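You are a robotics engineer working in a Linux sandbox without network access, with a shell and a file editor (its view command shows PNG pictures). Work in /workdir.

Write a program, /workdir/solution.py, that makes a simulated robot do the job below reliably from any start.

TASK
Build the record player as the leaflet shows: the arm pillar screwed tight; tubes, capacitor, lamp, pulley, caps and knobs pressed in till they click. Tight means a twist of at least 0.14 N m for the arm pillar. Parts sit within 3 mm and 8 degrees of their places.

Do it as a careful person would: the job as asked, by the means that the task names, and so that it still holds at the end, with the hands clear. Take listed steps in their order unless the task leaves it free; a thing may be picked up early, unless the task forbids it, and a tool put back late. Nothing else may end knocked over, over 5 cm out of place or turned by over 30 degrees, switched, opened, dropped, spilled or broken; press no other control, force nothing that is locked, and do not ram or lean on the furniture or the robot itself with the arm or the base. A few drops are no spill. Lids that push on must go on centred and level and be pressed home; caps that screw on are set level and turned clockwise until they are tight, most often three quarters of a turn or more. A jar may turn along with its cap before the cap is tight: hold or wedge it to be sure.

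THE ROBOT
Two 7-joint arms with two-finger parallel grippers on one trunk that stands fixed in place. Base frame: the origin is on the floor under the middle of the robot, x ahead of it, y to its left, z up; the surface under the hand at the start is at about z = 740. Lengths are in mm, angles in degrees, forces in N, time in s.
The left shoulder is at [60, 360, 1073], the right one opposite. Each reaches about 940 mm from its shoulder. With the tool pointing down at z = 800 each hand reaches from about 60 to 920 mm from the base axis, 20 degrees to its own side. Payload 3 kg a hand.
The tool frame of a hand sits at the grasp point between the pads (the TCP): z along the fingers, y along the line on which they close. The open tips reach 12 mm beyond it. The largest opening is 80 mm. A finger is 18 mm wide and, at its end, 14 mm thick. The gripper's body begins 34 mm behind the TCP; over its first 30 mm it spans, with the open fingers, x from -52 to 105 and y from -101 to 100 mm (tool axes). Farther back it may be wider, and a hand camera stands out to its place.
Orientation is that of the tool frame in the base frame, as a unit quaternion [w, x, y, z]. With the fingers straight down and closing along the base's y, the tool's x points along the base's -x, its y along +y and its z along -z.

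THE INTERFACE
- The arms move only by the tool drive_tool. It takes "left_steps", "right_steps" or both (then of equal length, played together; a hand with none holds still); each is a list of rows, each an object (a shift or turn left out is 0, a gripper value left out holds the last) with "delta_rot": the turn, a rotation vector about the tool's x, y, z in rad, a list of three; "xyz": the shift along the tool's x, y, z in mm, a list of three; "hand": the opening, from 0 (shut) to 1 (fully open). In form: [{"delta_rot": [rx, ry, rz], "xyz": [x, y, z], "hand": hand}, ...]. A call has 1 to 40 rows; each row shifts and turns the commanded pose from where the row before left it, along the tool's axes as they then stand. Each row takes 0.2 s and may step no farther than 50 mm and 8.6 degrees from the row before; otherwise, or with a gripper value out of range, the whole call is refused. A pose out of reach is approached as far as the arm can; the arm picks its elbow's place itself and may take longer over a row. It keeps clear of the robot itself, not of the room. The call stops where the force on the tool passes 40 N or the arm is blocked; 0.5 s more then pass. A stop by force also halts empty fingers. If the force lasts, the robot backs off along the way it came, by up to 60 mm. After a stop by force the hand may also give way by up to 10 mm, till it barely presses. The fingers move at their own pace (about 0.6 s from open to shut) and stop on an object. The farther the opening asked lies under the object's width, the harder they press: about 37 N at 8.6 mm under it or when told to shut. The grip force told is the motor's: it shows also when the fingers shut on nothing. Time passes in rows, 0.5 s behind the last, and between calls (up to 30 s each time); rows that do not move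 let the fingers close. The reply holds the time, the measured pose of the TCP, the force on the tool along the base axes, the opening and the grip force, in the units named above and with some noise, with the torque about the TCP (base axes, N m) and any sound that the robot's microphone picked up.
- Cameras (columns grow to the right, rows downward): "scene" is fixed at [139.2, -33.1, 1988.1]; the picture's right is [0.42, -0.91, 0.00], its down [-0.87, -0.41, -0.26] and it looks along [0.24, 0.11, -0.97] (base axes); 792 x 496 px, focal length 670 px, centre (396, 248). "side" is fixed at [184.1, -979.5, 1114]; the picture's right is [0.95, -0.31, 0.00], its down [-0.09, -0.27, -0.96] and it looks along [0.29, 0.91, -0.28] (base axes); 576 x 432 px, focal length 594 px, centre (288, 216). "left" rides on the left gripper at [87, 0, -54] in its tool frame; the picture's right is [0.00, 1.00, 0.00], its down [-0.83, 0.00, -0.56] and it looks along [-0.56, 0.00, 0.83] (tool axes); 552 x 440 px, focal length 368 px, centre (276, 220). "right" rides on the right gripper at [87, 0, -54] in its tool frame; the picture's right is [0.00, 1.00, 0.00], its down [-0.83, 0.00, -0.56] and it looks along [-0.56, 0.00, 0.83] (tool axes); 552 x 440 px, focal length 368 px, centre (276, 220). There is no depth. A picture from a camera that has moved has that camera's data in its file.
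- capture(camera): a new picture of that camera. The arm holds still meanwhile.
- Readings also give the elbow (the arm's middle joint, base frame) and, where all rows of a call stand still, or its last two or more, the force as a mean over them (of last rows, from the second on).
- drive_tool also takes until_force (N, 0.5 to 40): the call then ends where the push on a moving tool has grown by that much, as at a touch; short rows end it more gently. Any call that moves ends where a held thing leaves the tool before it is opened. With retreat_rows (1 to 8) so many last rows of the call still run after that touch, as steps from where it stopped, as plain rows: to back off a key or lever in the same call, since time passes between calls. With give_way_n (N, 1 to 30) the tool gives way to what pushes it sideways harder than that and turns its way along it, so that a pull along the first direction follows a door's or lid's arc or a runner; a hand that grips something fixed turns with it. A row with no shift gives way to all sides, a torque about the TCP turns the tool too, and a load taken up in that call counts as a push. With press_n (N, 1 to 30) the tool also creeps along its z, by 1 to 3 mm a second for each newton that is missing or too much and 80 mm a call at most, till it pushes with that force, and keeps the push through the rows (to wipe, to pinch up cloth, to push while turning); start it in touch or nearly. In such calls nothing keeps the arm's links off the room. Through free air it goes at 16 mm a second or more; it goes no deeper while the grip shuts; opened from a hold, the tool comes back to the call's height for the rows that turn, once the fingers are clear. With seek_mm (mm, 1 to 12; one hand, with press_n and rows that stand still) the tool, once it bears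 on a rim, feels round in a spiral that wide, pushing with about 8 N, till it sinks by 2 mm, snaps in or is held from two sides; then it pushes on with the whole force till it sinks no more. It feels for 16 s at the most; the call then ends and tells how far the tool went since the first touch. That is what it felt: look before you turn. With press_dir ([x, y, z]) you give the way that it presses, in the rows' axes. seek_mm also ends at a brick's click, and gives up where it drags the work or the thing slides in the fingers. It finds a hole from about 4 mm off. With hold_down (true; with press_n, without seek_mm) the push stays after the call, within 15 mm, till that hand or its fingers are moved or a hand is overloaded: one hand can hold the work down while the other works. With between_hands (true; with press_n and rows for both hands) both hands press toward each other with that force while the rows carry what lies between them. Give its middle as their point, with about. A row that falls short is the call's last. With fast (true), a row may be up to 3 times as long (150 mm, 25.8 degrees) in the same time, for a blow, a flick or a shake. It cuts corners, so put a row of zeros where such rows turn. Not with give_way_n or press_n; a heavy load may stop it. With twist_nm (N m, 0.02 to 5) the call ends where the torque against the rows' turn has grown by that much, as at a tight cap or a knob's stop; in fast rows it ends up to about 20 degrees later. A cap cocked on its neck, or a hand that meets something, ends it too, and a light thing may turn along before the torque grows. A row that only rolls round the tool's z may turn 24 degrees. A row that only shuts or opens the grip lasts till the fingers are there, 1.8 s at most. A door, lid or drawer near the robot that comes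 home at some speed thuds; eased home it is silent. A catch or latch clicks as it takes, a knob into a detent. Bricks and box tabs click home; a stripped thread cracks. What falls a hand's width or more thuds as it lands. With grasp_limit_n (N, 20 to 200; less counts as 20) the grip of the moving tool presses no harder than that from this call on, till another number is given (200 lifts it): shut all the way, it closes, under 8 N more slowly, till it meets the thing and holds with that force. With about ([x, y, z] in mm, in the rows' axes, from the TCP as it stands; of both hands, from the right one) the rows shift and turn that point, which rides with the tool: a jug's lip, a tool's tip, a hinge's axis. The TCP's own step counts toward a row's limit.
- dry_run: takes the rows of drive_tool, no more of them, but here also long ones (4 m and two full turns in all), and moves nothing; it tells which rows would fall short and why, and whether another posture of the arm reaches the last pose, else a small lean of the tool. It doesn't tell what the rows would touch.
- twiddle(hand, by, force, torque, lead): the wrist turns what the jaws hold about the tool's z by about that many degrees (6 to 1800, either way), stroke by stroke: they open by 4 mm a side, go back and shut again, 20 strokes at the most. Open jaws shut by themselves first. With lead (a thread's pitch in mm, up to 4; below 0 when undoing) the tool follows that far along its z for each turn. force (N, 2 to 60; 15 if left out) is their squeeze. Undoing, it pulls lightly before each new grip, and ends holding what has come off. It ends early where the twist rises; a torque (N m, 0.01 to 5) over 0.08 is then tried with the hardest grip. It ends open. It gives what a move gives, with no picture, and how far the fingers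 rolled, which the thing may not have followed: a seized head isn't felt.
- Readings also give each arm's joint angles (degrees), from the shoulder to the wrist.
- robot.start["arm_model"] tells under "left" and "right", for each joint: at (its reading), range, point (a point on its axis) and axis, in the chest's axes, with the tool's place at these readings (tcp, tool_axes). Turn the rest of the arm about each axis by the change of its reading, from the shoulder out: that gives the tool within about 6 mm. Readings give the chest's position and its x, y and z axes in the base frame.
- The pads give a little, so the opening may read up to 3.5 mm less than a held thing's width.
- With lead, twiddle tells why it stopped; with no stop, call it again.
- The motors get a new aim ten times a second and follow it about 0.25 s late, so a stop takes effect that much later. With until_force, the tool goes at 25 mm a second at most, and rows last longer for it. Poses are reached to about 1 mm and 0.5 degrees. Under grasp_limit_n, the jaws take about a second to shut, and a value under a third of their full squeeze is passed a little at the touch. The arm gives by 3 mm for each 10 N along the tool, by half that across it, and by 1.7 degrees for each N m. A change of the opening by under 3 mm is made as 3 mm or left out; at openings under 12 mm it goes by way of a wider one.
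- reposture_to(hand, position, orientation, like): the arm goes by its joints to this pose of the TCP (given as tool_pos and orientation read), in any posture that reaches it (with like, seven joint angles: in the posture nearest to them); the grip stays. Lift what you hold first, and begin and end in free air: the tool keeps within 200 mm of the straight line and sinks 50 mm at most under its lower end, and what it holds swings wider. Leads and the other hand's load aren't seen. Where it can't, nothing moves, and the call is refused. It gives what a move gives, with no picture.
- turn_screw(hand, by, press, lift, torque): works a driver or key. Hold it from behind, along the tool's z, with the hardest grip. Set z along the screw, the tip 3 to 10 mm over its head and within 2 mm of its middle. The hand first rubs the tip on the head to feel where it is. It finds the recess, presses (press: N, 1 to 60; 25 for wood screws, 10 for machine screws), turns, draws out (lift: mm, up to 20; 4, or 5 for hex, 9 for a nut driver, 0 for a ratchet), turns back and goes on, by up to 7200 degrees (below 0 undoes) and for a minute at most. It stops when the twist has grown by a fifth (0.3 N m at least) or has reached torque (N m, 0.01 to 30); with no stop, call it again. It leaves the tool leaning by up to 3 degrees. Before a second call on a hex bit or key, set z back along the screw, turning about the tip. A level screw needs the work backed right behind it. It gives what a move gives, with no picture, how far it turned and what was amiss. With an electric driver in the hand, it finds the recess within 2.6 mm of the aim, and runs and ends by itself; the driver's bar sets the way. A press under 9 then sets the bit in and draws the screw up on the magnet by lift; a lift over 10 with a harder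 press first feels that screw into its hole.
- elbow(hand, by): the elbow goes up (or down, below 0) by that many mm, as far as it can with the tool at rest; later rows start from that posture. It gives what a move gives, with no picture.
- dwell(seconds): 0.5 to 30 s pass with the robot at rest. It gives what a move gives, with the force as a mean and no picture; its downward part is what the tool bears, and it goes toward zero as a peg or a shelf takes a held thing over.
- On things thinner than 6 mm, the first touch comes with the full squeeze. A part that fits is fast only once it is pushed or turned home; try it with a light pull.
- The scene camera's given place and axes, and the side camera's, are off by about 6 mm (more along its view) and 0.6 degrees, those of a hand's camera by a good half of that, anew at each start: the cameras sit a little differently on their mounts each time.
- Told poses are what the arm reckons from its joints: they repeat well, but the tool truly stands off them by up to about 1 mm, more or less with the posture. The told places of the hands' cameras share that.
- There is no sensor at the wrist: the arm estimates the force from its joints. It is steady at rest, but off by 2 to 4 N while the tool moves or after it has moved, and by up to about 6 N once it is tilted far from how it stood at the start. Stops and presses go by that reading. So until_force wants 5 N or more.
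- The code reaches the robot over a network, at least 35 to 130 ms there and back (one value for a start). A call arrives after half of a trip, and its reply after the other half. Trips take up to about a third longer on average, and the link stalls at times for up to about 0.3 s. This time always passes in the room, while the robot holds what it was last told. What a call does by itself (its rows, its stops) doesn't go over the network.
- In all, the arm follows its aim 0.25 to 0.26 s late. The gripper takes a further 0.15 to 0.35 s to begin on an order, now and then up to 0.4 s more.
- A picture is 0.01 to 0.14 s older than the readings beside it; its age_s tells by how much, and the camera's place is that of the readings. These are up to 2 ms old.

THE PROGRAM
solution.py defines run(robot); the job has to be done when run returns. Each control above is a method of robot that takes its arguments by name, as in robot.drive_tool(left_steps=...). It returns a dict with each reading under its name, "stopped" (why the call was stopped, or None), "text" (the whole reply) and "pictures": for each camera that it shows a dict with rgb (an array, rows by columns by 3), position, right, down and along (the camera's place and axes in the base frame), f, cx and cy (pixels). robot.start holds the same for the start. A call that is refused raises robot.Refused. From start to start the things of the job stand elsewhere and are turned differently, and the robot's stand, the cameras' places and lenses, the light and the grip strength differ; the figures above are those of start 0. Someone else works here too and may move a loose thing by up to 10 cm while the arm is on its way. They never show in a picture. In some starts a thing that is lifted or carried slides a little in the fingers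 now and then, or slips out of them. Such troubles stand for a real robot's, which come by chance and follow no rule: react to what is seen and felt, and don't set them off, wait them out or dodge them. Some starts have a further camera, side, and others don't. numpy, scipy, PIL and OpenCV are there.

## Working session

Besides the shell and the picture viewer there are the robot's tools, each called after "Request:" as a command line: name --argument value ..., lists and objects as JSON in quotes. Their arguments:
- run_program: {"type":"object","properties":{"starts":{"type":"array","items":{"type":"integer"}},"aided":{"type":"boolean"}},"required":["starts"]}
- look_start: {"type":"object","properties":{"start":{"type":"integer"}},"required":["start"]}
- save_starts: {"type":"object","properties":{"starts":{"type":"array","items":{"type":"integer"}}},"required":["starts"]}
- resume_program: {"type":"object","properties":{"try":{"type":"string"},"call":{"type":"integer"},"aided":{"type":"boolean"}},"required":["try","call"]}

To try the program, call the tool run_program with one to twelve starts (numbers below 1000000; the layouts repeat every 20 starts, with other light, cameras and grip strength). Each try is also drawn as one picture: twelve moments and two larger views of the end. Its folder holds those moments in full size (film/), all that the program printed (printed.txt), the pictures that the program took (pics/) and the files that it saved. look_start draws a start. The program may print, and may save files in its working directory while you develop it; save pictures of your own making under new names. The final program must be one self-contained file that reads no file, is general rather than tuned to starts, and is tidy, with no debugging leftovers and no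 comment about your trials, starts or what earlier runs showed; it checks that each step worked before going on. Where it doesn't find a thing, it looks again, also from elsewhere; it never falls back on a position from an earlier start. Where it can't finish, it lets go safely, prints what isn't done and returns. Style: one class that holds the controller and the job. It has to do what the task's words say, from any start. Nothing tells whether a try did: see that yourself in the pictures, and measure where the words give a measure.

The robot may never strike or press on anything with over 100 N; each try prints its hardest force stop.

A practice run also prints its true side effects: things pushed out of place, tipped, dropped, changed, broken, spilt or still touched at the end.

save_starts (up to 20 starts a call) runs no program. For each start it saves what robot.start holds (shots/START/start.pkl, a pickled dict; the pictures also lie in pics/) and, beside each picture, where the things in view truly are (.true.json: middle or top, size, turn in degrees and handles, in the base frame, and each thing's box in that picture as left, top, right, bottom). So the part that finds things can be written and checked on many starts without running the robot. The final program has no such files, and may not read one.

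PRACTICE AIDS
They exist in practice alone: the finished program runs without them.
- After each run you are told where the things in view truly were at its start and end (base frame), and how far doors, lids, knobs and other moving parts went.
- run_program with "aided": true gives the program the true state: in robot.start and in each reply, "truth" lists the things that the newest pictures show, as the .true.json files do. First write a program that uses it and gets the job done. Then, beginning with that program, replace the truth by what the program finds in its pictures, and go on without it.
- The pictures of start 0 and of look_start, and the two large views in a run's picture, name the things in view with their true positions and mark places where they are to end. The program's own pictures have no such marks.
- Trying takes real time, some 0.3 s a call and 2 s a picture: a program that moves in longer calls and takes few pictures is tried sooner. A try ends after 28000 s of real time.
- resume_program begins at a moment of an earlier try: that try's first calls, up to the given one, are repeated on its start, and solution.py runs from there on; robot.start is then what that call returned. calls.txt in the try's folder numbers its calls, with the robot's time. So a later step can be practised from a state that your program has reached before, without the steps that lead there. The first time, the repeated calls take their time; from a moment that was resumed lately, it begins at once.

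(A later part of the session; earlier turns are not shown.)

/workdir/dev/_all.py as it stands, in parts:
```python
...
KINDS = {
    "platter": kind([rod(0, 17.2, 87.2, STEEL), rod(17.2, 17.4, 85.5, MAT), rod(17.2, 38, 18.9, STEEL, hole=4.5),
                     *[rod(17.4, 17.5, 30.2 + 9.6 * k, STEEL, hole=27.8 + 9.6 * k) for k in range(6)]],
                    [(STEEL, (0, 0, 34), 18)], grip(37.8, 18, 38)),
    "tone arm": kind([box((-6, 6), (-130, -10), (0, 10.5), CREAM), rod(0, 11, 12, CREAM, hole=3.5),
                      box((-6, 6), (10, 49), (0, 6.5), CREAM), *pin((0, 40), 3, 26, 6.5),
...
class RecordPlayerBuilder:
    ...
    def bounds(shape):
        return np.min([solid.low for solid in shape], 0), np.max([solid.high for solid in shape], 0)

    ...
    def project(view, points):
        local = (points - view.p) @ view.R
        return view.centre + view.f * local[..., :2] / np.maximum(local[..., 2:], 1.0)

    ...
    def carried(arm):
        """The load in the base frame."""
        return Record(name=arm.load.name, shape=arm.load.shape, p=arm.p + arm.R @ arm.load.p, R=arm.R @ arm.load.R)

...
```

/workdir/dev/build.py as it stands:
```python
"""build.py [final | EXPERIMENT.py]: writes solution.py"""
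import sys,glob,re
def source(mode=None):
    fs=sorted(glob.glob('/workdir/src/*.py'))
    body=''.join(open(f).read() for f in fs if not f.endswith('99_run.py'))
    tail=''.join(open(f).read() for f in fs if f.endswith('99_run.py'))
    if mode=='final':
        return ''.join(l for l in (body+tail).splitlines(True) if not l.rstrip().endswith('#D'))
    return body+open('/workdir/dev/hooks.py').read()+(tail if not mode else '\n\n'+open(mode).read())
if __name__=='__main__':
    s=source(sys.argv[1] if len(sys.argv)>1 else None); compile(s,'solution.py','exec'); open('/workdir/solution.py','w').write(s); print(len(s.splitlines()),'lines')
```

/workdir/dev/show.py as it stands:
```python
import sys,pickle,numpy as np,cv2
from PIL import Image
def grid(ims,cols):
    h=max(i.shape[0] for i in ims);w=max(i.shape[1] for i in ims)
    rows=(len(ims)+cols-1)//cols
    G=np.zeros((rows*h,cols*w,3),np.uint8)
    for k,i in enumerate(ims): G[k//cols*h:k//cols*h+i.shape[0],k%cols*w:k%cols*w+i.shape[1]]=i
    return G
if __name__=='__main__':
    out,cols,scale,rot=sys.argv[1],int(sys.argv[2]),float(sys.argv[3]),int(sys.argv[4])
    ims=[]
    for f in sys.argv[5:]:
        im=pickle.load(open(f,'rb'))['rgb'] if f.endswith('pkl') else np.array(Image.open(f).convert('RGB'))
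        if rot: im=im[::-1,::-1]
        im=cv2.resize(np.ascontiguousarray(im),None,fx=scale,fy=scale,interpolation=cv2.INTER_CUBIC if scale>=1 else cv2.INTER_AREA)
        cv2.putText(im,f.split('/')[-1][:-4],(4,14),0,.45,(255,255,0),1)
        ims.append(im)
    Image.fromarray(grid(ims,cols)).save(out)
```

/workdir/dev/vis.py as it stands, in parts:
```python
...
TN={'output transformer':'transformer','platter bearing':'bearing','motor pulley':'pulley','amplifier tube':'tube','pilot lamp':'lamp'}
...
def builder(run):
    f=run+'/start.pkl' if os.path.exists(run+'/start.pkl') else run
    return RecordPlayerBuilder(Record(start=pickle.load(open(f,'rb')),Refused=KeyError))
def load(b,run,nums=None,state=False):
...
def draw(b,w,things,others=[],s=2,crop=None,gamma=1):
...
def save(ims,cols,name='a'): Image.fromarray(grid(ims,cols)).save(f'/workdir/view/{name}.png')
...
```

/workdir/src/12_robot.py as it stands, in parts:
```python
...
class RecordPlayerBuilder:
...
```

```bash
cd /workdir; f(){ sed -E 's/(left|right) joints allow a turn about the tool.s z of: \[[^]]*\]//' $1 | cut -c1-250; }; echo 8; f runs/018_start8/log.txt | grep -E "^\[(3[0-4]|4[2-8]|5[0-9]|7[2-3]|79|8[01])\]" ; echo 15;  f runs/018_start15/log.txt | grep -E "^\[(4[2-8]|5[5-8]|6[1-4]|6[7-9]|70|7[89]|80|8[6-8])\]"; f runs/018_start7/log.txt | head -4
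```

```text
8
[30] cpu 2.12
[30] PLAN capacitor right 7.6 pitch 75.0 [ 5.  0. 52.] 31.4 [8.0, 8.0] seat
[31] recheck capacitor 0.5 [-0.7 -0.3  0. ] -0.19
[32] recheck capacitor 0.39 [-0.4  1.3  0. ] 0.27
[32] at grasp 0.0 [-0.3 -0.   0.1]
[32] grip 30.4 31.4 44.8 [0.2 1.2 1.3]
[33] load 0.67 [ 1.   0.3 -0.8] [-0.  -0.3 -0.2] 30.4
[34] load 0.6 [ 1.  -0.2 -0.8] [0.  0.2 0. ] 30.4
[34] seat 0.92 [ 0.4 -0.7  0. ]
[34]     down 1.0 True [-0.5 -0.1  5.9] F [-1.5  2.9  3.9] w 30.4 
[34]     press 12 [-0.6  1.8  3.5] F [-1.   3.7  1.8] w 30.0  the right tool went since the first touch: [0.6, 2.1, -2.5]
[34]     press 12 [-0.5  1.9  3.5] F [-4.3  1.5 12.2] w 30.0 
[34]     press 18 [-0.5  2.   3.4] F [-6.2  0.1 18.6] w 30.0 
[34]     press 24 [-0.4  2.   0.9] F [-5.7 -1.  22.7] w 30.0  heard: snap
[42] cpu 5.73
[42] PLAN tube right 5.97 pitch 60.0 [ 5.   0.  38.5] 26.6 [8.0, 8.0] seat
[42] TROUBLE tube there is no clear way for the arm
[42] PLAN lamp right 10.78 pitch -40.0 [-7.   0.  15.8] 17.6 [8.0, 8.0] seat
[43] recheck lamp 0.6 [-0.3 -0.3  0. ] 2.2
[44] recheck lamp 0.6 [-0.5 -0.2  0. ] 0.91
[44] at grasp 0.0 [ 0.4 -0.1  0.3]
[44] grip 16.8 17.6 44.8 [-0.4  3.6  3.1]
[45] load 0.53 [-0.6 -0.  -0.6] [-0.   0.7  0. ] 16.8
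[46] load 0.58 [ 2.6 -0.1 -1.2] [0.  2.3 0. ] 16.8
[46] seat 0.73 [ 0.  -0.2  0.3]
[46]     down 3.0 True [-0.   0.2  8.7] F [0.3 3.3 1.9] w 16.8 
[48] top 0.0 [ 1.3 -0.3  1.6]
[48]     press 12 [ 0.8 -0.2  0.3] F [-3.1  2.5 11.3] w 0.0  heard: snap
[48] cpu 7.49
[48] PLAN transformer right 1.37 pitch 0.0 [ 0.  0. 23.] 32.8 [8.0, 8.0] seat
[50] recheck transformer 0.63 [0.2 0.8 0. ] -0.49
[50] at grasp 0.0 [-0.   0.5 -0.3]
[50] grip 33.9 32.8 45.5 [-0.9  0.2  2. ]
[51] load 0.63 [-1.6 -0.1  0.9] [ 0.1 -1.3 -0. ] 33.9
[52] load 0.64 [-0.1  0.1  0.3] [-0.2  0.1 -0. ] 33.9
[52] seat 0.85 [-0.  -0.6  0.1]
[52]     down 0.4 True [-0.2  0.1  5.4] F [0.1 0.  0.1] w 33.9 
[52]     press 12 [ 0.1  2.6 -0.9] F [-0.6  0.3 -0.9] w 33.9  the right tool went since the first touch: [0.2, 2.1, -6.5]
[52]     press 12 [ 0.4  3.  -1. ] F [-6.7 -2.6  9.9] w 33.9 
[54] cpu 3.92
[54] PLAN speed knob right 0.62 pitch 5.0 [ 0.  0. 14.] 26.8 [8.0, 8.0] seat
[55] recheck speed knob 0.84 [-0.3  0.1  0. ] 0.0
[56] recheck speed knob 0.72 [0.  0.3 0. ] 0.0
[56] at grasp 0.0 [ 0.1  0.2 -0.3]
[56] grip 25.7 26.8 44.9 [-0.2  0.1  1.9]
[57] load 0.71 [-3.  -0.2  0.8] [-0.  -6.2 -0. ] 25.7
[58] load 0.8 [-0.4  0.2  0.3] [-0.  -0.2 -0. ] 25.7
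[58] seat 0.79 [ 0.1 -0.1  0.1]
[58]     down 8.5 True [-0.3 -0.2 11.6] F [-1.  -0.4  1.5] w 25.4 
[58]     press 12 [-0.3 -0.2 11.6] F [-5.6 -3.4 13.3] w 25.4 
[58]     press 18 [-0.1 -0.1 11.4] F [-6.5 -3.2 19.2] w 25.4 
[58]     press 24 [-0.   0.  11.3] F [-5.3 -3.4 24.6] w 25.4 
[58]     press 30 [ 0.2  0.1 11.3] F [-7.2 -4.7 29.2] w 25.4 
[72] cpu 4.23
[72] PLAN arm pillar right 10.84 pitch 90.0 [-3.  0. 30.] 60.0 [8.0, 8.0] relay
[73] recheck arm pillar 0.65 [-0.6 -0.4  0. ] 0.17
[73] TROUBLE arm pillar the hand met something on its way down
[73] PLAN arm rest left 1.22 pitch -5.0 [ 0.   0.  24.5] 14 [8.0, 8.0] seat
[79] cpu 2.94
[79] PLAN tone arm right 7.33 pitch -5.0 [ 0. 40. 19.] 6 [8.0, 8.0] relay
[80] recheck tone arm 0.74 [-0.3  0.   0. ] 0.2
[81] recheck tone arm 0.0 [0. 0. 0.] 0.0
[81] TROUBLE tone arm the tone arm isn't where it was
15
[42] cpu 5.02
[42] PLAN tube left 5.04 pitch -45.0 [-5.   0.  58.5] 26.6 [8.0, 8.0] seat
[43] recheck tube 0.6 [-0.8  0.9  0. ] -1.66
[44] recheck tube 0.51 [ 0.5 -0.1  0. ] -0.03
[44] at grasp 0.0 [ 0.2 -0.5 -0.1]
[44] grip 25.2 26.6 39.7 [-2.  -0.2  2. ]
[45] load 0.43 [-2.5 -0.7  2.4] [ 0.2 -3.7 -0.1] 24.6
[46] load 0.46 [ 1.  -0.2 -1.2] [ 0.1  1.8 -0. ] 24.6
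[46] seat 0.75 [0.4 0.1 0. ]
[46]     down 2.0 True [-0.4 -0.1  6. ] F [-1.9  0.1  1.8] w 24.6 
[46]     press 12 [ 2.4 -1.4  4.8] F [-0.7  1.  10.2] w 24.9  the left tool went since the first touch: [2.5, -1.3, -1.0]
[46]     press 12 [ 2.3 -1.7  4.8] F [-1.6  1.7 10.4] w 24.9 
[46]     press 18 [ 2.2 -1.8  4.7] F [-2.1  1.2 18.4] w 24.9 
[46]     press 24 [ 2.9 -1.6  4.5] F [-3.9  1.6 24.5] w 24.9 
[46]     press 30 [ 3.3 -1.7  4.4] F [-5.   3.1 30.6] w 24.9 
[48] cpu 2.09
[48] PLAN lamp right 11.11 pitch -40.0 [-7.   0.  15.8] 17.6 [8.0, 8.0] seat
[55] recheck transformer 0.69 [0.4 0.1 0. ] 0.06
[56] recheck transformer 0.65 [-0.8  0.5  0. ] 0.1
[56] at grasp 0.0 [-0.5 -0.  -0.3]
[56] grip 33.9 32.8 40.4 [-1.6  1.7  0.7]
[57] load 0.65 [-0.6 -0.1  0.5] [-0.   0.7 -0. ] 33.9
[58] load 0.64 [-0.1 -0.   0.1] [0.1 0.2 0. ] 33.9
[58] seat 0.72 [ 0.2 -0.1  0.1]
[58]     down 0.4 False [-0.6  1.1  0.3] F [-1.3  3.9 -0.8] w 33.9 
[58]     down -3.0 False [-0.5  1.  -0. ] F [-3.   6.1  5.2] w 33.9 
[58]     press 12 [ 0.1  0.9 -0.3] F [-5.3  3.7  8.5] w 33.9 
[61] recheck speed knob 0.73 [-0.2  0.2  0. ] 0.0
[62] recheck speed knob 0.65 [-0.  0.  0.] -0.0
[62] at grasp 0.0 [-0.2  0.1  0.5]
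[62] grip 26.0 26.8 40.6 [-2.2  0.8  2.4]
[63] load 0.68 [-2.  -0.2  0.4] [ 0.  -5.7  0. ] 26.0
[64] load 0.75 [-0.4  0.1  0.4] [-0.   0.1 -0. ] 26.0
[64] seat 0.54 [ 0.3 -0.2  0.2]
[64]     down 8.5 False [0.9 1.4 9.7] F [1.1 4.4 5.1] w 26.0 
[64]     down 5.0 False [0.9 1.4 5.4] F [3.5 4.7 4.6] w 26.0 
[64]     down -3.0 True [0.7 1.  0.4] F [-3.2 -0.6  3.6] w 26.0 
[64]     press 12 [ 1.1  1.6 -0.6] F [-5.4 -1.2 12.2] w 26.0 
[64]     press 18 [ 1.1  1.5 -0.9] F [-5.6 -1.4 17. ] w 26.0 
[64]     press 24 [ 1.1  1.5 -0.9] F [-8.3 -3.4 23.8] w 26.0 
[64]     press 30 [ 1.1  1.5 -0.9] F [-11.   -5.3  30.7] w 26.0 
[67] recheck control knob 0.75 [-0.3  0.   0. ] -0.0
[68] recheck control knob 0.67 [ 0.1 -0.4  0. ] -0.0
[68] at grasp 0.0 [ 0.3  0.6 -0.3]
[68] grip 21.6 23.0 39.8 [-2.6  3.2  2.5]
[69] load 0.57 [-1.4 -0.1  0.1] [ 0.  -5.1 -0. ] 21.6
[70] load 0.6 [-0.7 -0.1  0.3] [ 0.1 -0.5  0. ] 21.6
[70] seat 0.85 [ 0.1 -0.1 -0. ]
[70]     down 8.5 False [ 0.5  0.7 10.6] F [-0.5  3.4  5.1] w 21.6 
[70]     down 5.0 False [0.8 1.  4.8] F [1.  7.1 5.7] w 21.6 
[70]     down -3.0 True [0.7 1.1 1.2] F [0.1 1.9 4.2] w 21.6 
[70]     press 12 [0.9 1.  0.1] F [ 0.7  3.9 11.3] w 21.6 
[70]     press 18 [0.9 0.9 0.1] F [-1.8  1.8 18.7] w 21.6 
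[70]     press 24 [0.9 0.9 0.1] F [-3.6  0.4 23.4] w 21.6 
[70]     press 30 [ 0.4  0.7 -1.4] F [-6.4 -1.4 28.3] w 21.6 
[70]     press 30 [ 0.4  0.7 -1.4] F [-5.  -2.6 30.8] w 21.6 
[78] cpu 4.9
[78] PLAN arm pillar right 3.3 pitch -45.0 [-5.   0.  17.5] 26.4 [8.0, 8.0] seat
[79] recheck arm pillar 0.66 [-1.  -0.7  0. ] -1.88
[80] recheck arm pillar 0.16 [0.3 0.9 0. ] -5.25
[80] TROUBLE arm pillar the arm pillar isn't where it was
[80] PLAN arm rest left 0.81 pitch 5.0 [ 0.   0.  24.5] 14 [8.0, 8.0] seat
[86] cpu 2.76
[86] PLAN tone arm right 7.77 pitch -10.0 [ 0. 40. 20.] 6 [8.0, 8.0] relay
[87] recheck tone arm 0.77 [0.2 0.  0. ] 0.04
[88] recheck tone arm 0.0 [0. 0. 0.] 0.0
[88] TROUBLE tone arm the tone arm isn't where it was
[0] PLAN bearing left 3.31 pitch 40.0 [ 2.5  0.  19. ] 22 [8.0, 8.0] seat
[1] recheck bearing 0.58 [-0.  -0.3  0. ] 0.0
[2] recheck bearing 0.49 [ 0.9 -0.4  0. ] 0.0
[2] at grasp 0.0 [ 0.   0.9 -0. ]
```

```bash
cd /workdir; cat > dev/slides.py <<'E'
"""slides.py RUN...: true in-hand pose of loads against the program's belief"""
from vis import *
SIZE={}
for r in sys.argv[1:]:
    print(r)
    for f in sorted(glob.glob(r+'/shot_*.pkl')):
        d=pickle.load(open(f,'rb'))
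        if not d['load'] or not d['truth']: continue
        L=d['load']; p,R=d['tool']; c=p+R@L['p']; Rl=R@L['R']
        T=[t for t in d['truth'] if TN.get(t['name'],t['name'])==L['name']]
        if not T: continue
        t=min(T,key=lambda t:np.linalg.norm(np.array(t['centre'])-c))
        h=max(t['size']) if KINDS[L['name']].lies else t['size'][2]
        lo,hi=RecordPlayerBuilder.bounds(KINDS[L['name']].shape)
        mid=c+Rl@((lo+hi)/2)
        print(os.path.basename(f)[5:8],L['name'],'err',np.round((np.array(t['centre'])-mid)@R,1),'tilt',t['tilt'],'believed',round(np.degrees(np.arccos(min(1,Rl[2,2]))),1),t['size'],'w',d['width'])
E
python dev/slides.py runs/018_start7 runs/018_start15 | cut -c1-120 | awk 'NR%3!=0 || 1' | head -70
```

```text
runs/018_start7
003 bearing err [1.8 0.  1.7] tilt 0 believed 0.2 [22.0, 22.0, 21.0] w 20.0
004 bearing err [4.  0.1 0.1] tilt 9 believed 0.2 [22.0, 22.0, 21.0] w 20.0
005 bearing err [ 3.   0.2 -0.5] tilt 9 believed 0.3 [22.0, 22.0, 21.0] w 20.0
009 pulley err [ 0.7 -0.9 -0.5] tilt 1 believed 0.0 [16.0, 16.0, 18.0] w 15.0
010 pulley err [-0.2 -0.7 -0.4] tilt 1 believed 0.4 [16.0, 16.0, 18.0] w 15.0
011 pulley err [ 0.3 -0.8 -0.8] tilt 0 believed 0.2 [16.0, 16.0, 18.0] w 14.8
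015 idler wheel err [ 0.4 -0.3 -0.6] tilt 0 believed 0.1 [41.0, 41.0, 11.0] w 40.0
016 idler wheel err [ 1.4 -0.6 -0.3] tilt 1 believed 0.3 [41.0, 41.0, 11.0] w 40.0
017 idler wheel err [ 1.  -1.  -0.8] tilt 1 believed 0.2 [41.0, 41.0, 11.0] w 40.0
021 platter err [ 0.9 -0.4 -0.8] tilt 0 believed 0.1 [175.0, 175.0, 40.0] w 36.8
022 platter err [-0.4 -0.1  1.5] tilt 0 believed 0.1 [175.0, 175.0, 40.0] w 36.8
023 platter err [0.3 0.1 1.5] tilt 0 believed 0.4 [175.0, 175.0, 40.0] w 36.8
027 spindle cap err [ 0.4  0.4 -0.5] tilt 0 believed 0.1 [32.0, 32.0, 16.0] w 31.1
runs/018_start15
003 bearing err [ 0.7  0.7 -0.3] tilt 0 believed 0.2 [22.0, 22.0, 21.0] w 21.0
004 bearing err [ 3.2  0.1 -0.9] tilt 1 believed 0.2 [22.0, 22.0, 21.0] w 21.0
005 bearing err [ 3.4 -0.5 -2. ] tilt 1 believed 0.1 [22.0, 22.0, 21.0] w 21.0
009 pulley err [ 0.4 -0.3 -0.4] tilt 1 believed 0.1 [16.0, 16.0, 18.0] w 15.1
010 pulley err [ 0.4  0.  -0.4] tilt 6 believed 0.4 [16.0, 16.0, 18.0] w 15.1
011 pulley err [-0.   0.2 -0.1] tilt 6 believed 0.4 [16.0, 16.0, 18.0] w 15.1
015 idler wheel err [1.9 0.3 0.3] tilt 0 believed 0.2 [41.0, 41.0, 11.0] w 40.0
016 idler wheel err [ 1.6  0.3 -0.3] tilt 0 believed 0.5 [41.0, 41.0, 11.0] w 40.0
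017 idler wheel err [ 1.1  0.  -0.7] tilt 1 believed 0.2 [41.0, 41.0, 11.0] w 40.0
021 platter err [ 1.1 -0.1 -1.3] tilt 0 believed 0.1 [175.0, 175.0, 40.0] w 37.8
022 platter err [0.5 0.1 0.7] tilt 0 believed 0.2 [175.0, 175.0, 40.0] w 37.8
023 platter err [-0.3  0.4  1.3] tilt 0 believed 0.2 [175.0, 175.0, 40.0] w 37.8
027 spindle cap err [0.6 0.5 0.1] tilt 0 believed 0.2 [32.0, 32.0, 16.0] w 30.8
028 spindle cap err [ 1.1  0.2 -1. ] tilt 2 believed 0.3 [32.0, 32.0, 16.0] w 30.8
029 spindle cap err [ 1.6  0.4 -0.2] tilt 0 believed 0.3 [32.0, 32.0, 16.0] w 30.8
033 capacitor err [ 2.7  0.1 -1.7] tilt 0 believed 0.1 [32.0, 32.0, 57.0] w 30.5
034 capacitor err [0.9 0.2 1.2] tilt 0 believed 0.2 [32.0, 32.0, 57.0] w 30.5
035 capacitor err [ 0.5  0.1 -0.2] tilt 3 believed 1.1 [32.0, 32.0, 57.0] w 30.2
039 tube err [-0.  -0.2  0.6] tilt 0 believed 0.1 [31.0, 31.0, 73.0] w 26.0
040 tube err [ 0.3 -0.2 -0.2] tilt 1 believed 0.1 [31.0, 31.0, 73.0] w 26.0
041 tube err [-0.4 -0.1 -0. ] tilt 0 believed 0.3 [31.0, 31.0, 73.0] w 26.0
045 tube err [-9.4  0.2  4.8] tilt 0 believed 0.2 [31.0, 31.0, 73.0] w 24.6
046 tube err [-8.6  0.5  3.3] tilt 3 believed 0.2 [31.0, 31.0, 73.0] w 24.6
047 tube err [-10.4   0.1   3.2] tilt 0 believed 0.9 [31.0, 31.0, 73.0] w 24.9
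051 lamp err [0.3 0.3 0.5] tilt 0 believed 0.2 [18.0, 18.0, 24.0] w 16.8
052 lamp err [1.  0.5 0.8] tilt 0 believed 0.1 [18.0, 18.0, 24.0] w 16.8
053 lamp err [ 1.6  0.1 -0.2] tilt 0 believed 0.3 [18.0, 18.0, 24.0] w 16.8
057 transformer err [0.4 0.6 0.1] tilt 0 believed 0.3 [40.0, 34.0, 40.0] w 33.9
058 transformer err [ 1.9 -0.1 -0.3] tilt 1 believed 0.2 [40.0, 34.0, 40.0] w 33.9
059 transformer err [ 2.   0.4 -0.3] tilt 0 believed 0.6 [40.0, 34.0, 40.0] w 33.9
069 control knob err [ 326.2 -117.2  177. ] tilt 0 believed 0.3 [23.0, 23.0, 18.0] w 21.6
070 control knob err [ 323.  -112.8  142.9] tilt 0 believed 0.3 [23.0, 23.0, 18.0] w 21.6
071 control knob err [ 326.5 -114.6  119.5] tilt 0 believed 0.4 [23.0, 23.0, 18.0] w 21.6
075 control knob err [ 0.5 -0.2 -0.1] tilt 0 believed 0.1 [23.0, 23.0, 18.0] w 22.1
076 control knob err [ 0.4  0.5 -0.2] tilt 1 believed 0.2 [23.0, 23.0, 18.0] w 22.1
077 control knob err [ 0.9  0.5 -1. ] tilt 0 believed 0.0 [23.0, 23.0, 18.0] w 22.1
083 arm rest err [-0.3  0.2  0.4] tilt 1 believed 0.0 [26.0, 14.0, 44.0] w 14.0
084 arm rest err [-0.2  0.1  1.1] tilt 1 believed 0.3 [26.0, 14.0, 44.0] w 14.0
085 arm rest err [-1.   0.6  1.1] tilt 0 believed 0.4 [26.0, 14.0, 44.0] w 14.0
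```

```bash
cd /workdir; cat > dev/inhand.py <<'E'
from vis import *
def firsts(r):
    """first in-hand shots (grasp geometry only)"""
    out=[];last=None
    for f in sorted(glob.glob(r+'/shot_*.pkl')):
        d=pickle.load(open(f,'rb'))
        if d['load'] and not last: out.append((d['load']['name'],int(os.path.basename(f).split('_')[1])))
        last=d['load']
    return out
if __name__=='__main__':
    names=sys.argv[1].split(','); ims=[]
    for name in names:
      k=0
      for r in sys.argv[2:]:
        b=builder(r)
        for nm,n in firsts(r):
            if nm==name and k<2:
                k+=1
                w=load(b,r,[n],True)[0]; part=b.carried(w.arm)
                c=b.project(w,part.p+part.R@np.mean(b.bounds(part.shape),0))
                for things in ([],[part]):
                    im=draw(b,w,things,b.things(),s=3,gamma=.8)
                    ims.append(cv2.getRectSubPix(im,(470,470),(float(round(c[0]*3)),float(round(min(c[1]*3,1320-235))))))
    save(ims,4)
E
python dev/inhand.py "bearing,pulley,speed knob" runs/018_start15 runs/018_start16
```

```text
(no output)
```

View /workdir/view/a.png

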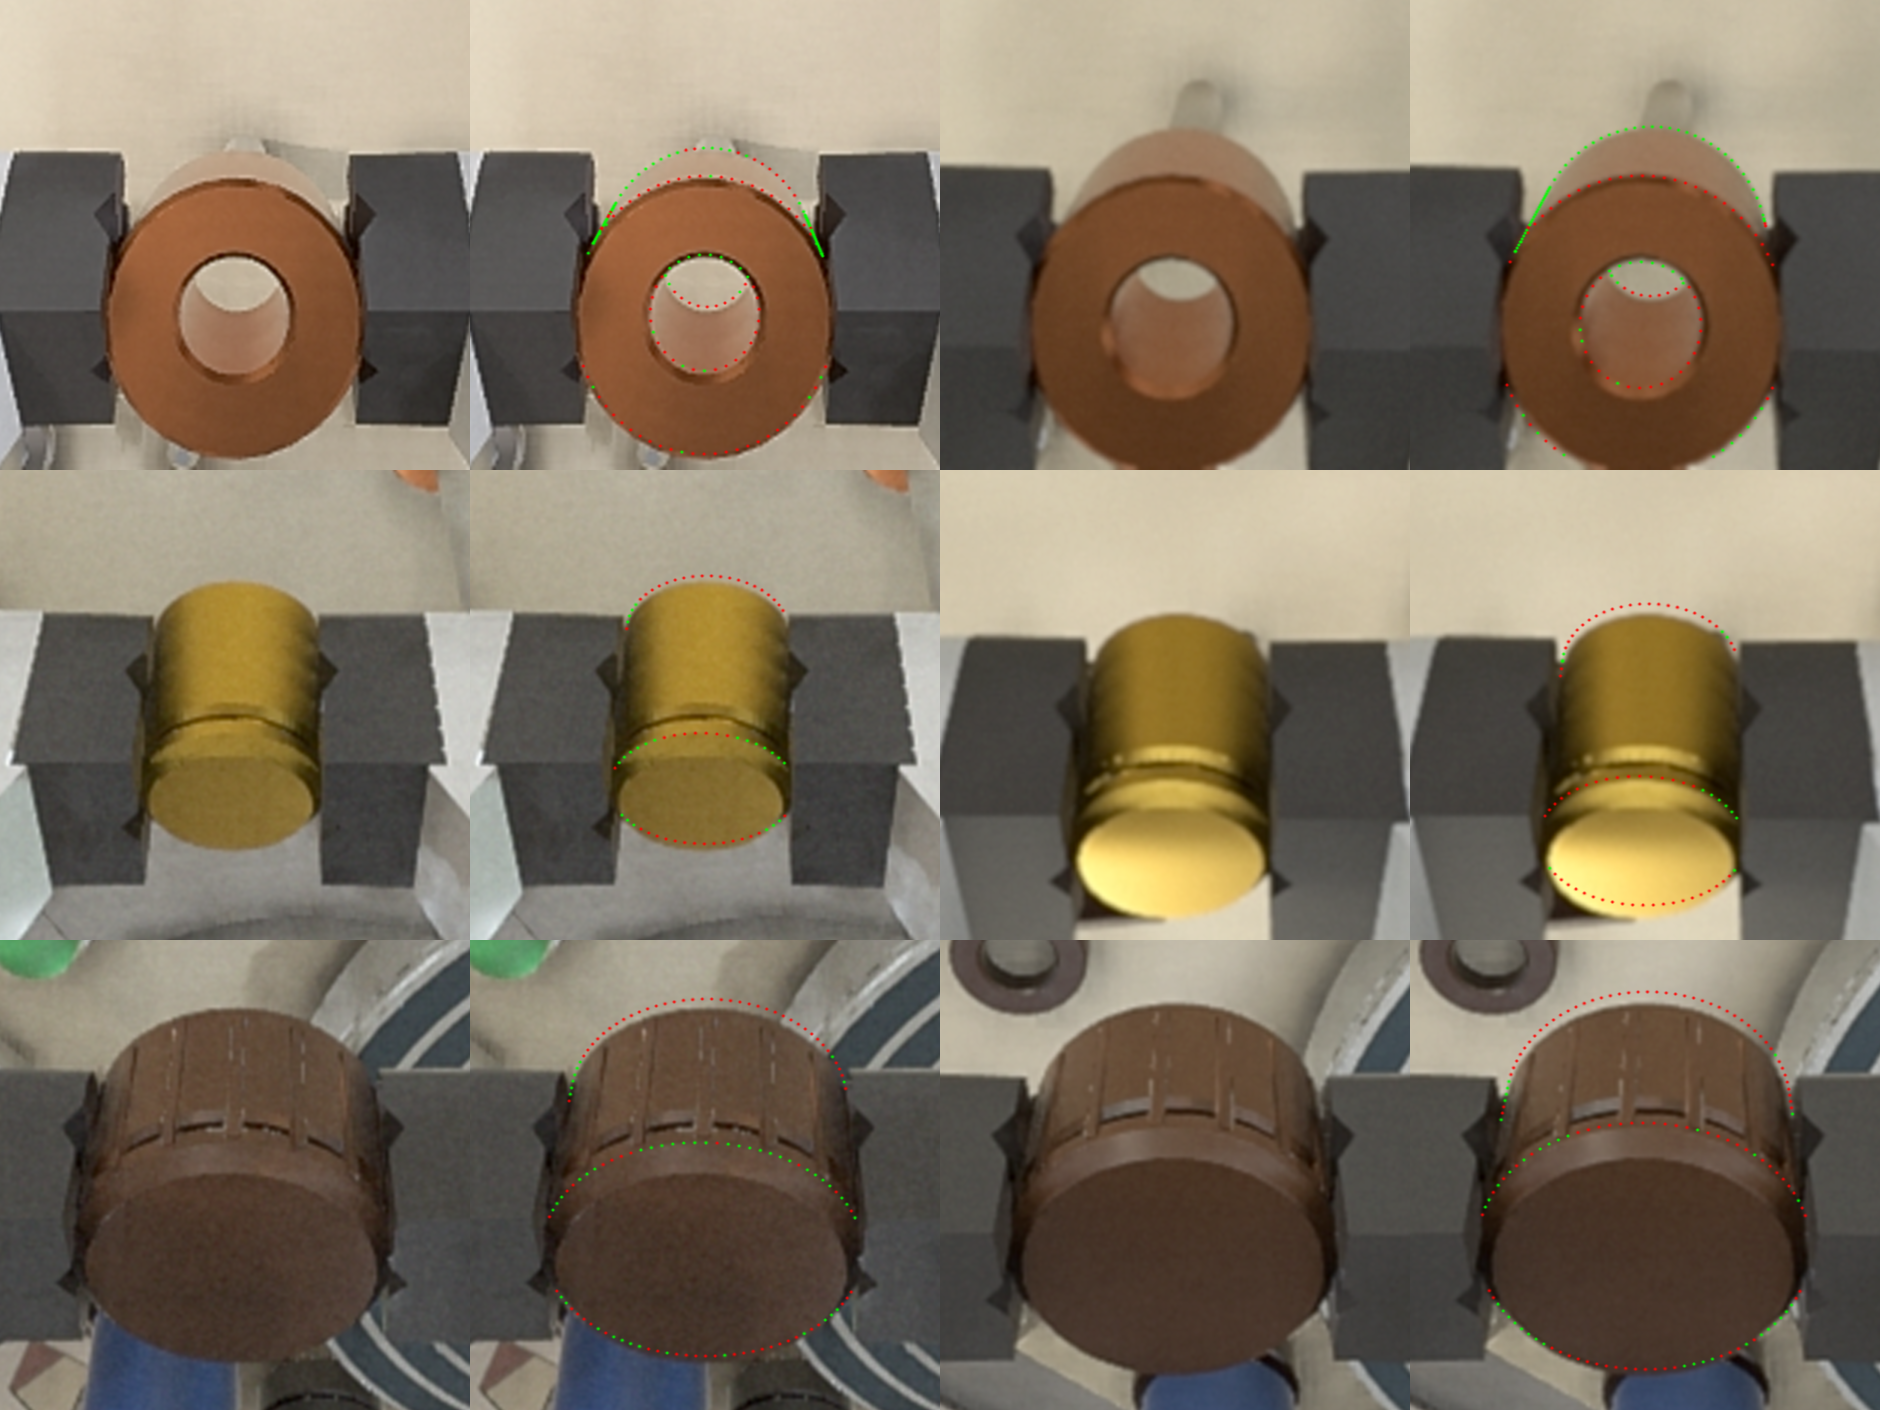

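```bash
cd /workdir; python dev/slides.py runs/018_start8 runs/018_start16 | cut -c1-120 | awk '{k=$2 $3; if (NR==1 || $1+0>last+1 || $1 ~ /runs/) print; last=$1+0}'; python dev/inhand.py "control knob,spindle cap,pivot cap,counterweight,idler wheel,platter" runs/018_start16 runs/018_start15
```

```text
runs/018_start8
003 bearing err [-0.4 -0.6 -0.1] tilt 1 believed 0.0 [22.0, 22.0, 21.0] w 19.9
009 pulley err [-0.4  0.  -0. ] tilt 0 believed 0.2 [16.0, 16.0, 18.0] w 14.8
015 idler wheel err [ 0.9 -0.6 -0.6] tilt 0 believed 0.1 [41.0, 41.0, 11.0] w 39.8
021 platter err [ 0.9  0.2 -1.3] tilt 0 believed 0.2 [175.0, 175.0, 40.0] w 37.8
027 spindle cap err [-0.   0.  -0.7] tilt 0 believed 0.2 [32.0, 32.0, 16.0] w 30.4
033 capacitor err [ 2.3  0.4 -0.2] tilt 0 believed 0.2 [32.0, 32.0, 57.0] w 30.4
039 tube err [-0.9 -0.1  0.4] tilt 0 believed 0.3 [31.0, 31.0, 73.0] w 25.7
045 lamp err [0.1 0.2 0.5] tilt 1 believed 0.1 [18.0, 18.0, 24.0] w 16.8
051 transformer err [-0.1  0.1 -0.5] tilt 0 believed 0.2 [40.0, 34.0, 40.0] w 33.9
063 control knob err [-17.8 157.2 144.9] tilt 0 believed 0.3 [23.0, 23.0, 18.0] w 21.8
069 control knob err [ 0.6  0.1 -1.5] tilt 0 believed 0.1 [23.0, 23.0, 18.0] w 21.8
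076 arm rest err [-0.1 -0.1  0.3] tilt 0 believed 0.1 [26.0, 14.0, 44.0] w 14.0
runs/018_start16
003 bearing err [-0.5  0.1 -0. ] tilt 0 believed 0.1 [22.0, 22.0, 21.0] w 21.1
009 pulley err [-0.2  0.6 -0.8] tilt 0 believed 0.1 [16.0, 16.0, 18.0] w 15.3
015 idler wheel err [ 1.2 -0.3 -0.7] tilt 0 believed 0.1 [41.0, 41.0, 11.0] w 40.1
021 platter err [ 0.7  0.2 -0.9] tilt 0 believed 0.2 [175.0, 175.0, 40.0] w 38.0
029 capacitor err [-0.6 -0.2 -0.1] tilt 0 believed 0.1 [32.0, 32.0, 57.0] w 31.0
037 tube err [ 0.1 -0.  -1.1] tilt 1 believed 0.1 [31.0, 31.0, 73.0] w 25.9
043 tube err [ 0.1  0.2 -1.3] tilt 0 believed 0.1 [31.0, 31.0, 73.0] w 26.3
059 control knob err [-0.6 -0.8 -0.9] tilt 0 believed 0.2 [23.0, 23.0, 18.0] w 22.0
065 control knob err [-0.1 -0.2 -0.3] tilt 0 believed 0.2 [23.0, 23.0, 18.0] w 22.0
071 arm pillar err [ 1.1  0.5 -0.2] tilt 1 believed 0.2 [27.0, 27.0, 60.0] w 25.9
078 arm rest err [ 0.3 -0.6  0.6] tilt 0 believed 0.2 [26.0, 14.0, 44.0] w 14.0
084 tone arm err [0.8 0.2 0.3] tilt 0 believed 0.1 [24.0, 218.0, 26.0] w 11.2
090 counterweight err [ 1.  -0.   0.1] tilt 0 believed 0.3 [24.0, 24.0, 15.0] w 23.0
096 pivot cap err [-0.6 -0.3 -0.7] tilt 0 believed 0.1 [22.0, 22.0, 17.0] w 21.1
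```

View /workdir/view/a.png

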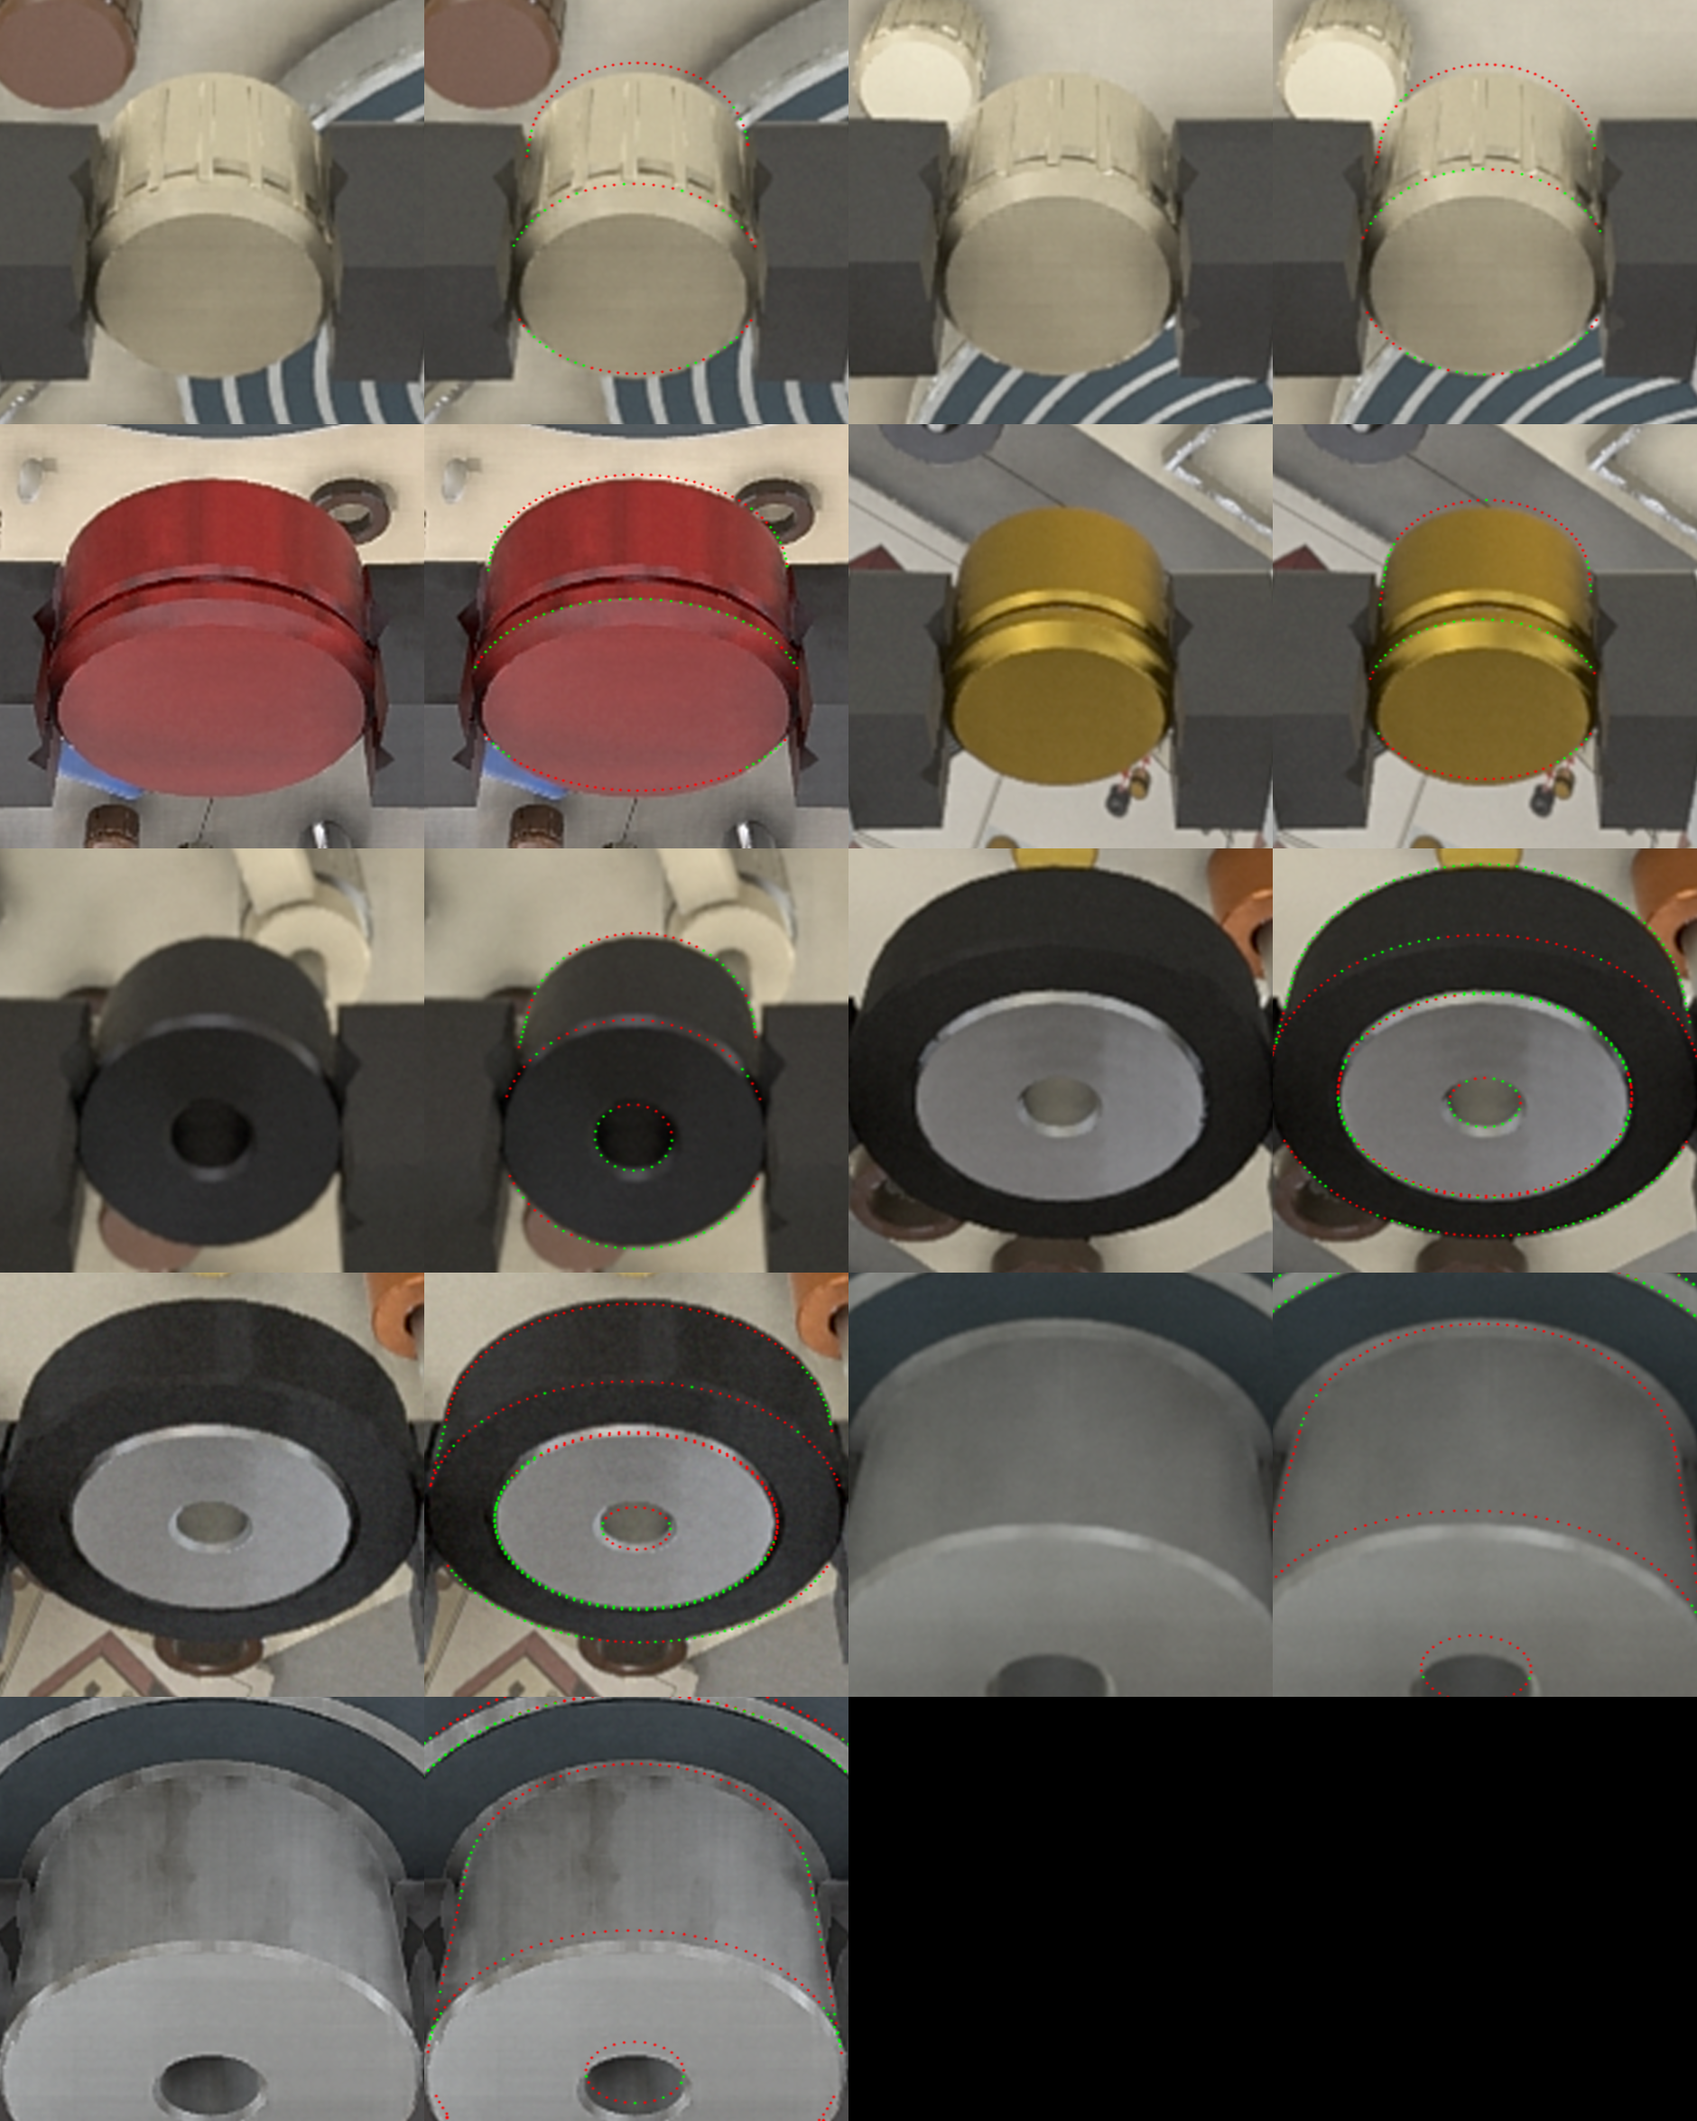

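```bash
cd /workdir; cat > dev/t.py <<'E'
from vis import *
ims=[]
for r,ns in (('018_start8',(73,74)),('018_start16',(47,48,49,50)),('018_start15',(44,45,80))):
    r='/workdir/runs/'+r; b=builder(r)
    for n in ns:
        w=load(b,r,[n],True)[0]
        T=[t for t in b.loose if t.name in('arm pillar','lamp','tube')]+([b.carried(w.arm)] if w.arm.load else [])
        ims.append(draw(b,w,T,b.things()[:2],s=1.2))
        print(n,w.arm.p,[(t['name'],t['centre'],t['tilt'],t['yaw']) for t in w.d['truth'] if t['name'] in('arm pillar','pilot lamp')],[(t.name,t.p,t.R[:,2]) for t in T if t.name!='tube'])
save(ims,3)
E
python dev/t.py; grep -n "force\|stop" runs/018_start8/calls.txt | head
```

```text
73 [ 702.2 -221.3  840.6] [('pilot lamp', [611.0, -60.0, 814.0], 0, -87.0), ('arm pillar', [701.0, -221.0, 753.0], 90, -89.0)] [('arm pillar', array([ 702.61, -191.11,  753.1 ]), array([-0.04, -1.  ,  0.  ])), ('lamp', array([611.21, -60.  , 801.9 ]), array([0., 0., 1.]))]
74 [ 547.1 -284.2  849.8] [('pilot lamp', [611.0, -60.0, 814.0], 0, -87.0), ('arm pillar', [701.0, -221.0, 753.0], 90, -89.0)] [('arm pillar', array([ 702.04, -191.54,  753.1 ]), array([-0.04, -1.  ,  0.  ])), ('lamp', array([611.21, -60.  , 801.9 ]), array([0., 0., 1.]))]
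47 [ 400.4 -235.4  841.1] [('pilot lamp', [402.0, -234.0, 749.0], 90, -43.0), ('arm pillar', [447.0, -638.0, 753.0], 90, 42.0)] [('lamp', array([ 392.56, -226.49,  749.07]), array([ 0.77, -0.64,  0.  ])), ('arm pillar', array([ 424.25, -656.42,  753.27]), array([0.77, 0.63, 0.  ]))]
48 [ 400.9 -235.1  785.4] [('pilot lamp', [402.0, -234.0, 749.0], 90, -43.0), ('arm pillar', [447.0, -638.0, 753.0], 90, 42.0)] [('lamp', array([ 392.66, -225.92,  749.07]), array([ 0.75, -0.66,  0.  ])), ('arm pillar', array([ 424.25, -656.42,  753.27]), array([0.77, 0.63, 0.  ]))]
49 [462.9 190.7 841.3] [('pilot lamp', [462.0, 183.0, 749.0], 90, -130.0), ('arm pillar', [447.0, -638.0, 753.0], 90, 42.0)] [('arm pillar', array([ 424.25, -656.42,  753.27]), array([0.77, 0.63, 0.  ])), ('lamp', array([474.51, 181.01, 749.07]), array([-0.77,  0.64, -0.01]))]
50 [461.6 188.6 785.2] [('pilot lamp', [462.0, 183.0, 749.0], 90, -130.0), ('arm pillar', [447.0, -638.0, 753.0], 90, 42.0)] [('arm pillar', array([ 424.25, -656.42,  753.27]), array([0.77, 0.63, 0.  ])), ('lamp', array([472.49, 177.45, 749.07]), array([-0.74,  0.67, -0.01]))]
44 [574.5 242.5 788. ] [('pilot lamp', [400.0, -311.0, 749.0], 90, 59.0), ('arm pillar', [681.0, -370.0, 753.0], 90, 113.0)] [('lamp', array([ 394.  , -321.18,  749.21]), array([0.51, 0.86, 0.  ])), ('arm pillar', array([ 692.11, -397.48,  753.41]), array([-0.36,  0.93,  0.  ]))]
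45 [673.4 145.1 945.7] [('pilot lamp', [400.0, -311.0, 749.0], 90, 59.0), ('arm pillar', [681.0, -370.0, 753.0], 90, 113.0)] [('lamp', array([ 394.  , -321.18,  749.21]), array([0.51, 0.86, 0.  ])), ('arm pillar', array([ 692.11, -397.48,  753.41]), array([-0.36,  0.93,  0.  ]))]
80 [ 686.  -381.1  788. ] [('pilot lamp', [611.0, -60.0, 814.0], 0, -89.0), ('arm pillar', [703.0, -320.0, 754.0], 90, 17.0)] [('arm pillar', array([ 691.07, -398.19,  753.41]), array([-0.33,  0.95,  0.  ])), ('lamp', array([611.23, -60.16, 802.21]), array([0., 0., 1.]))]
```

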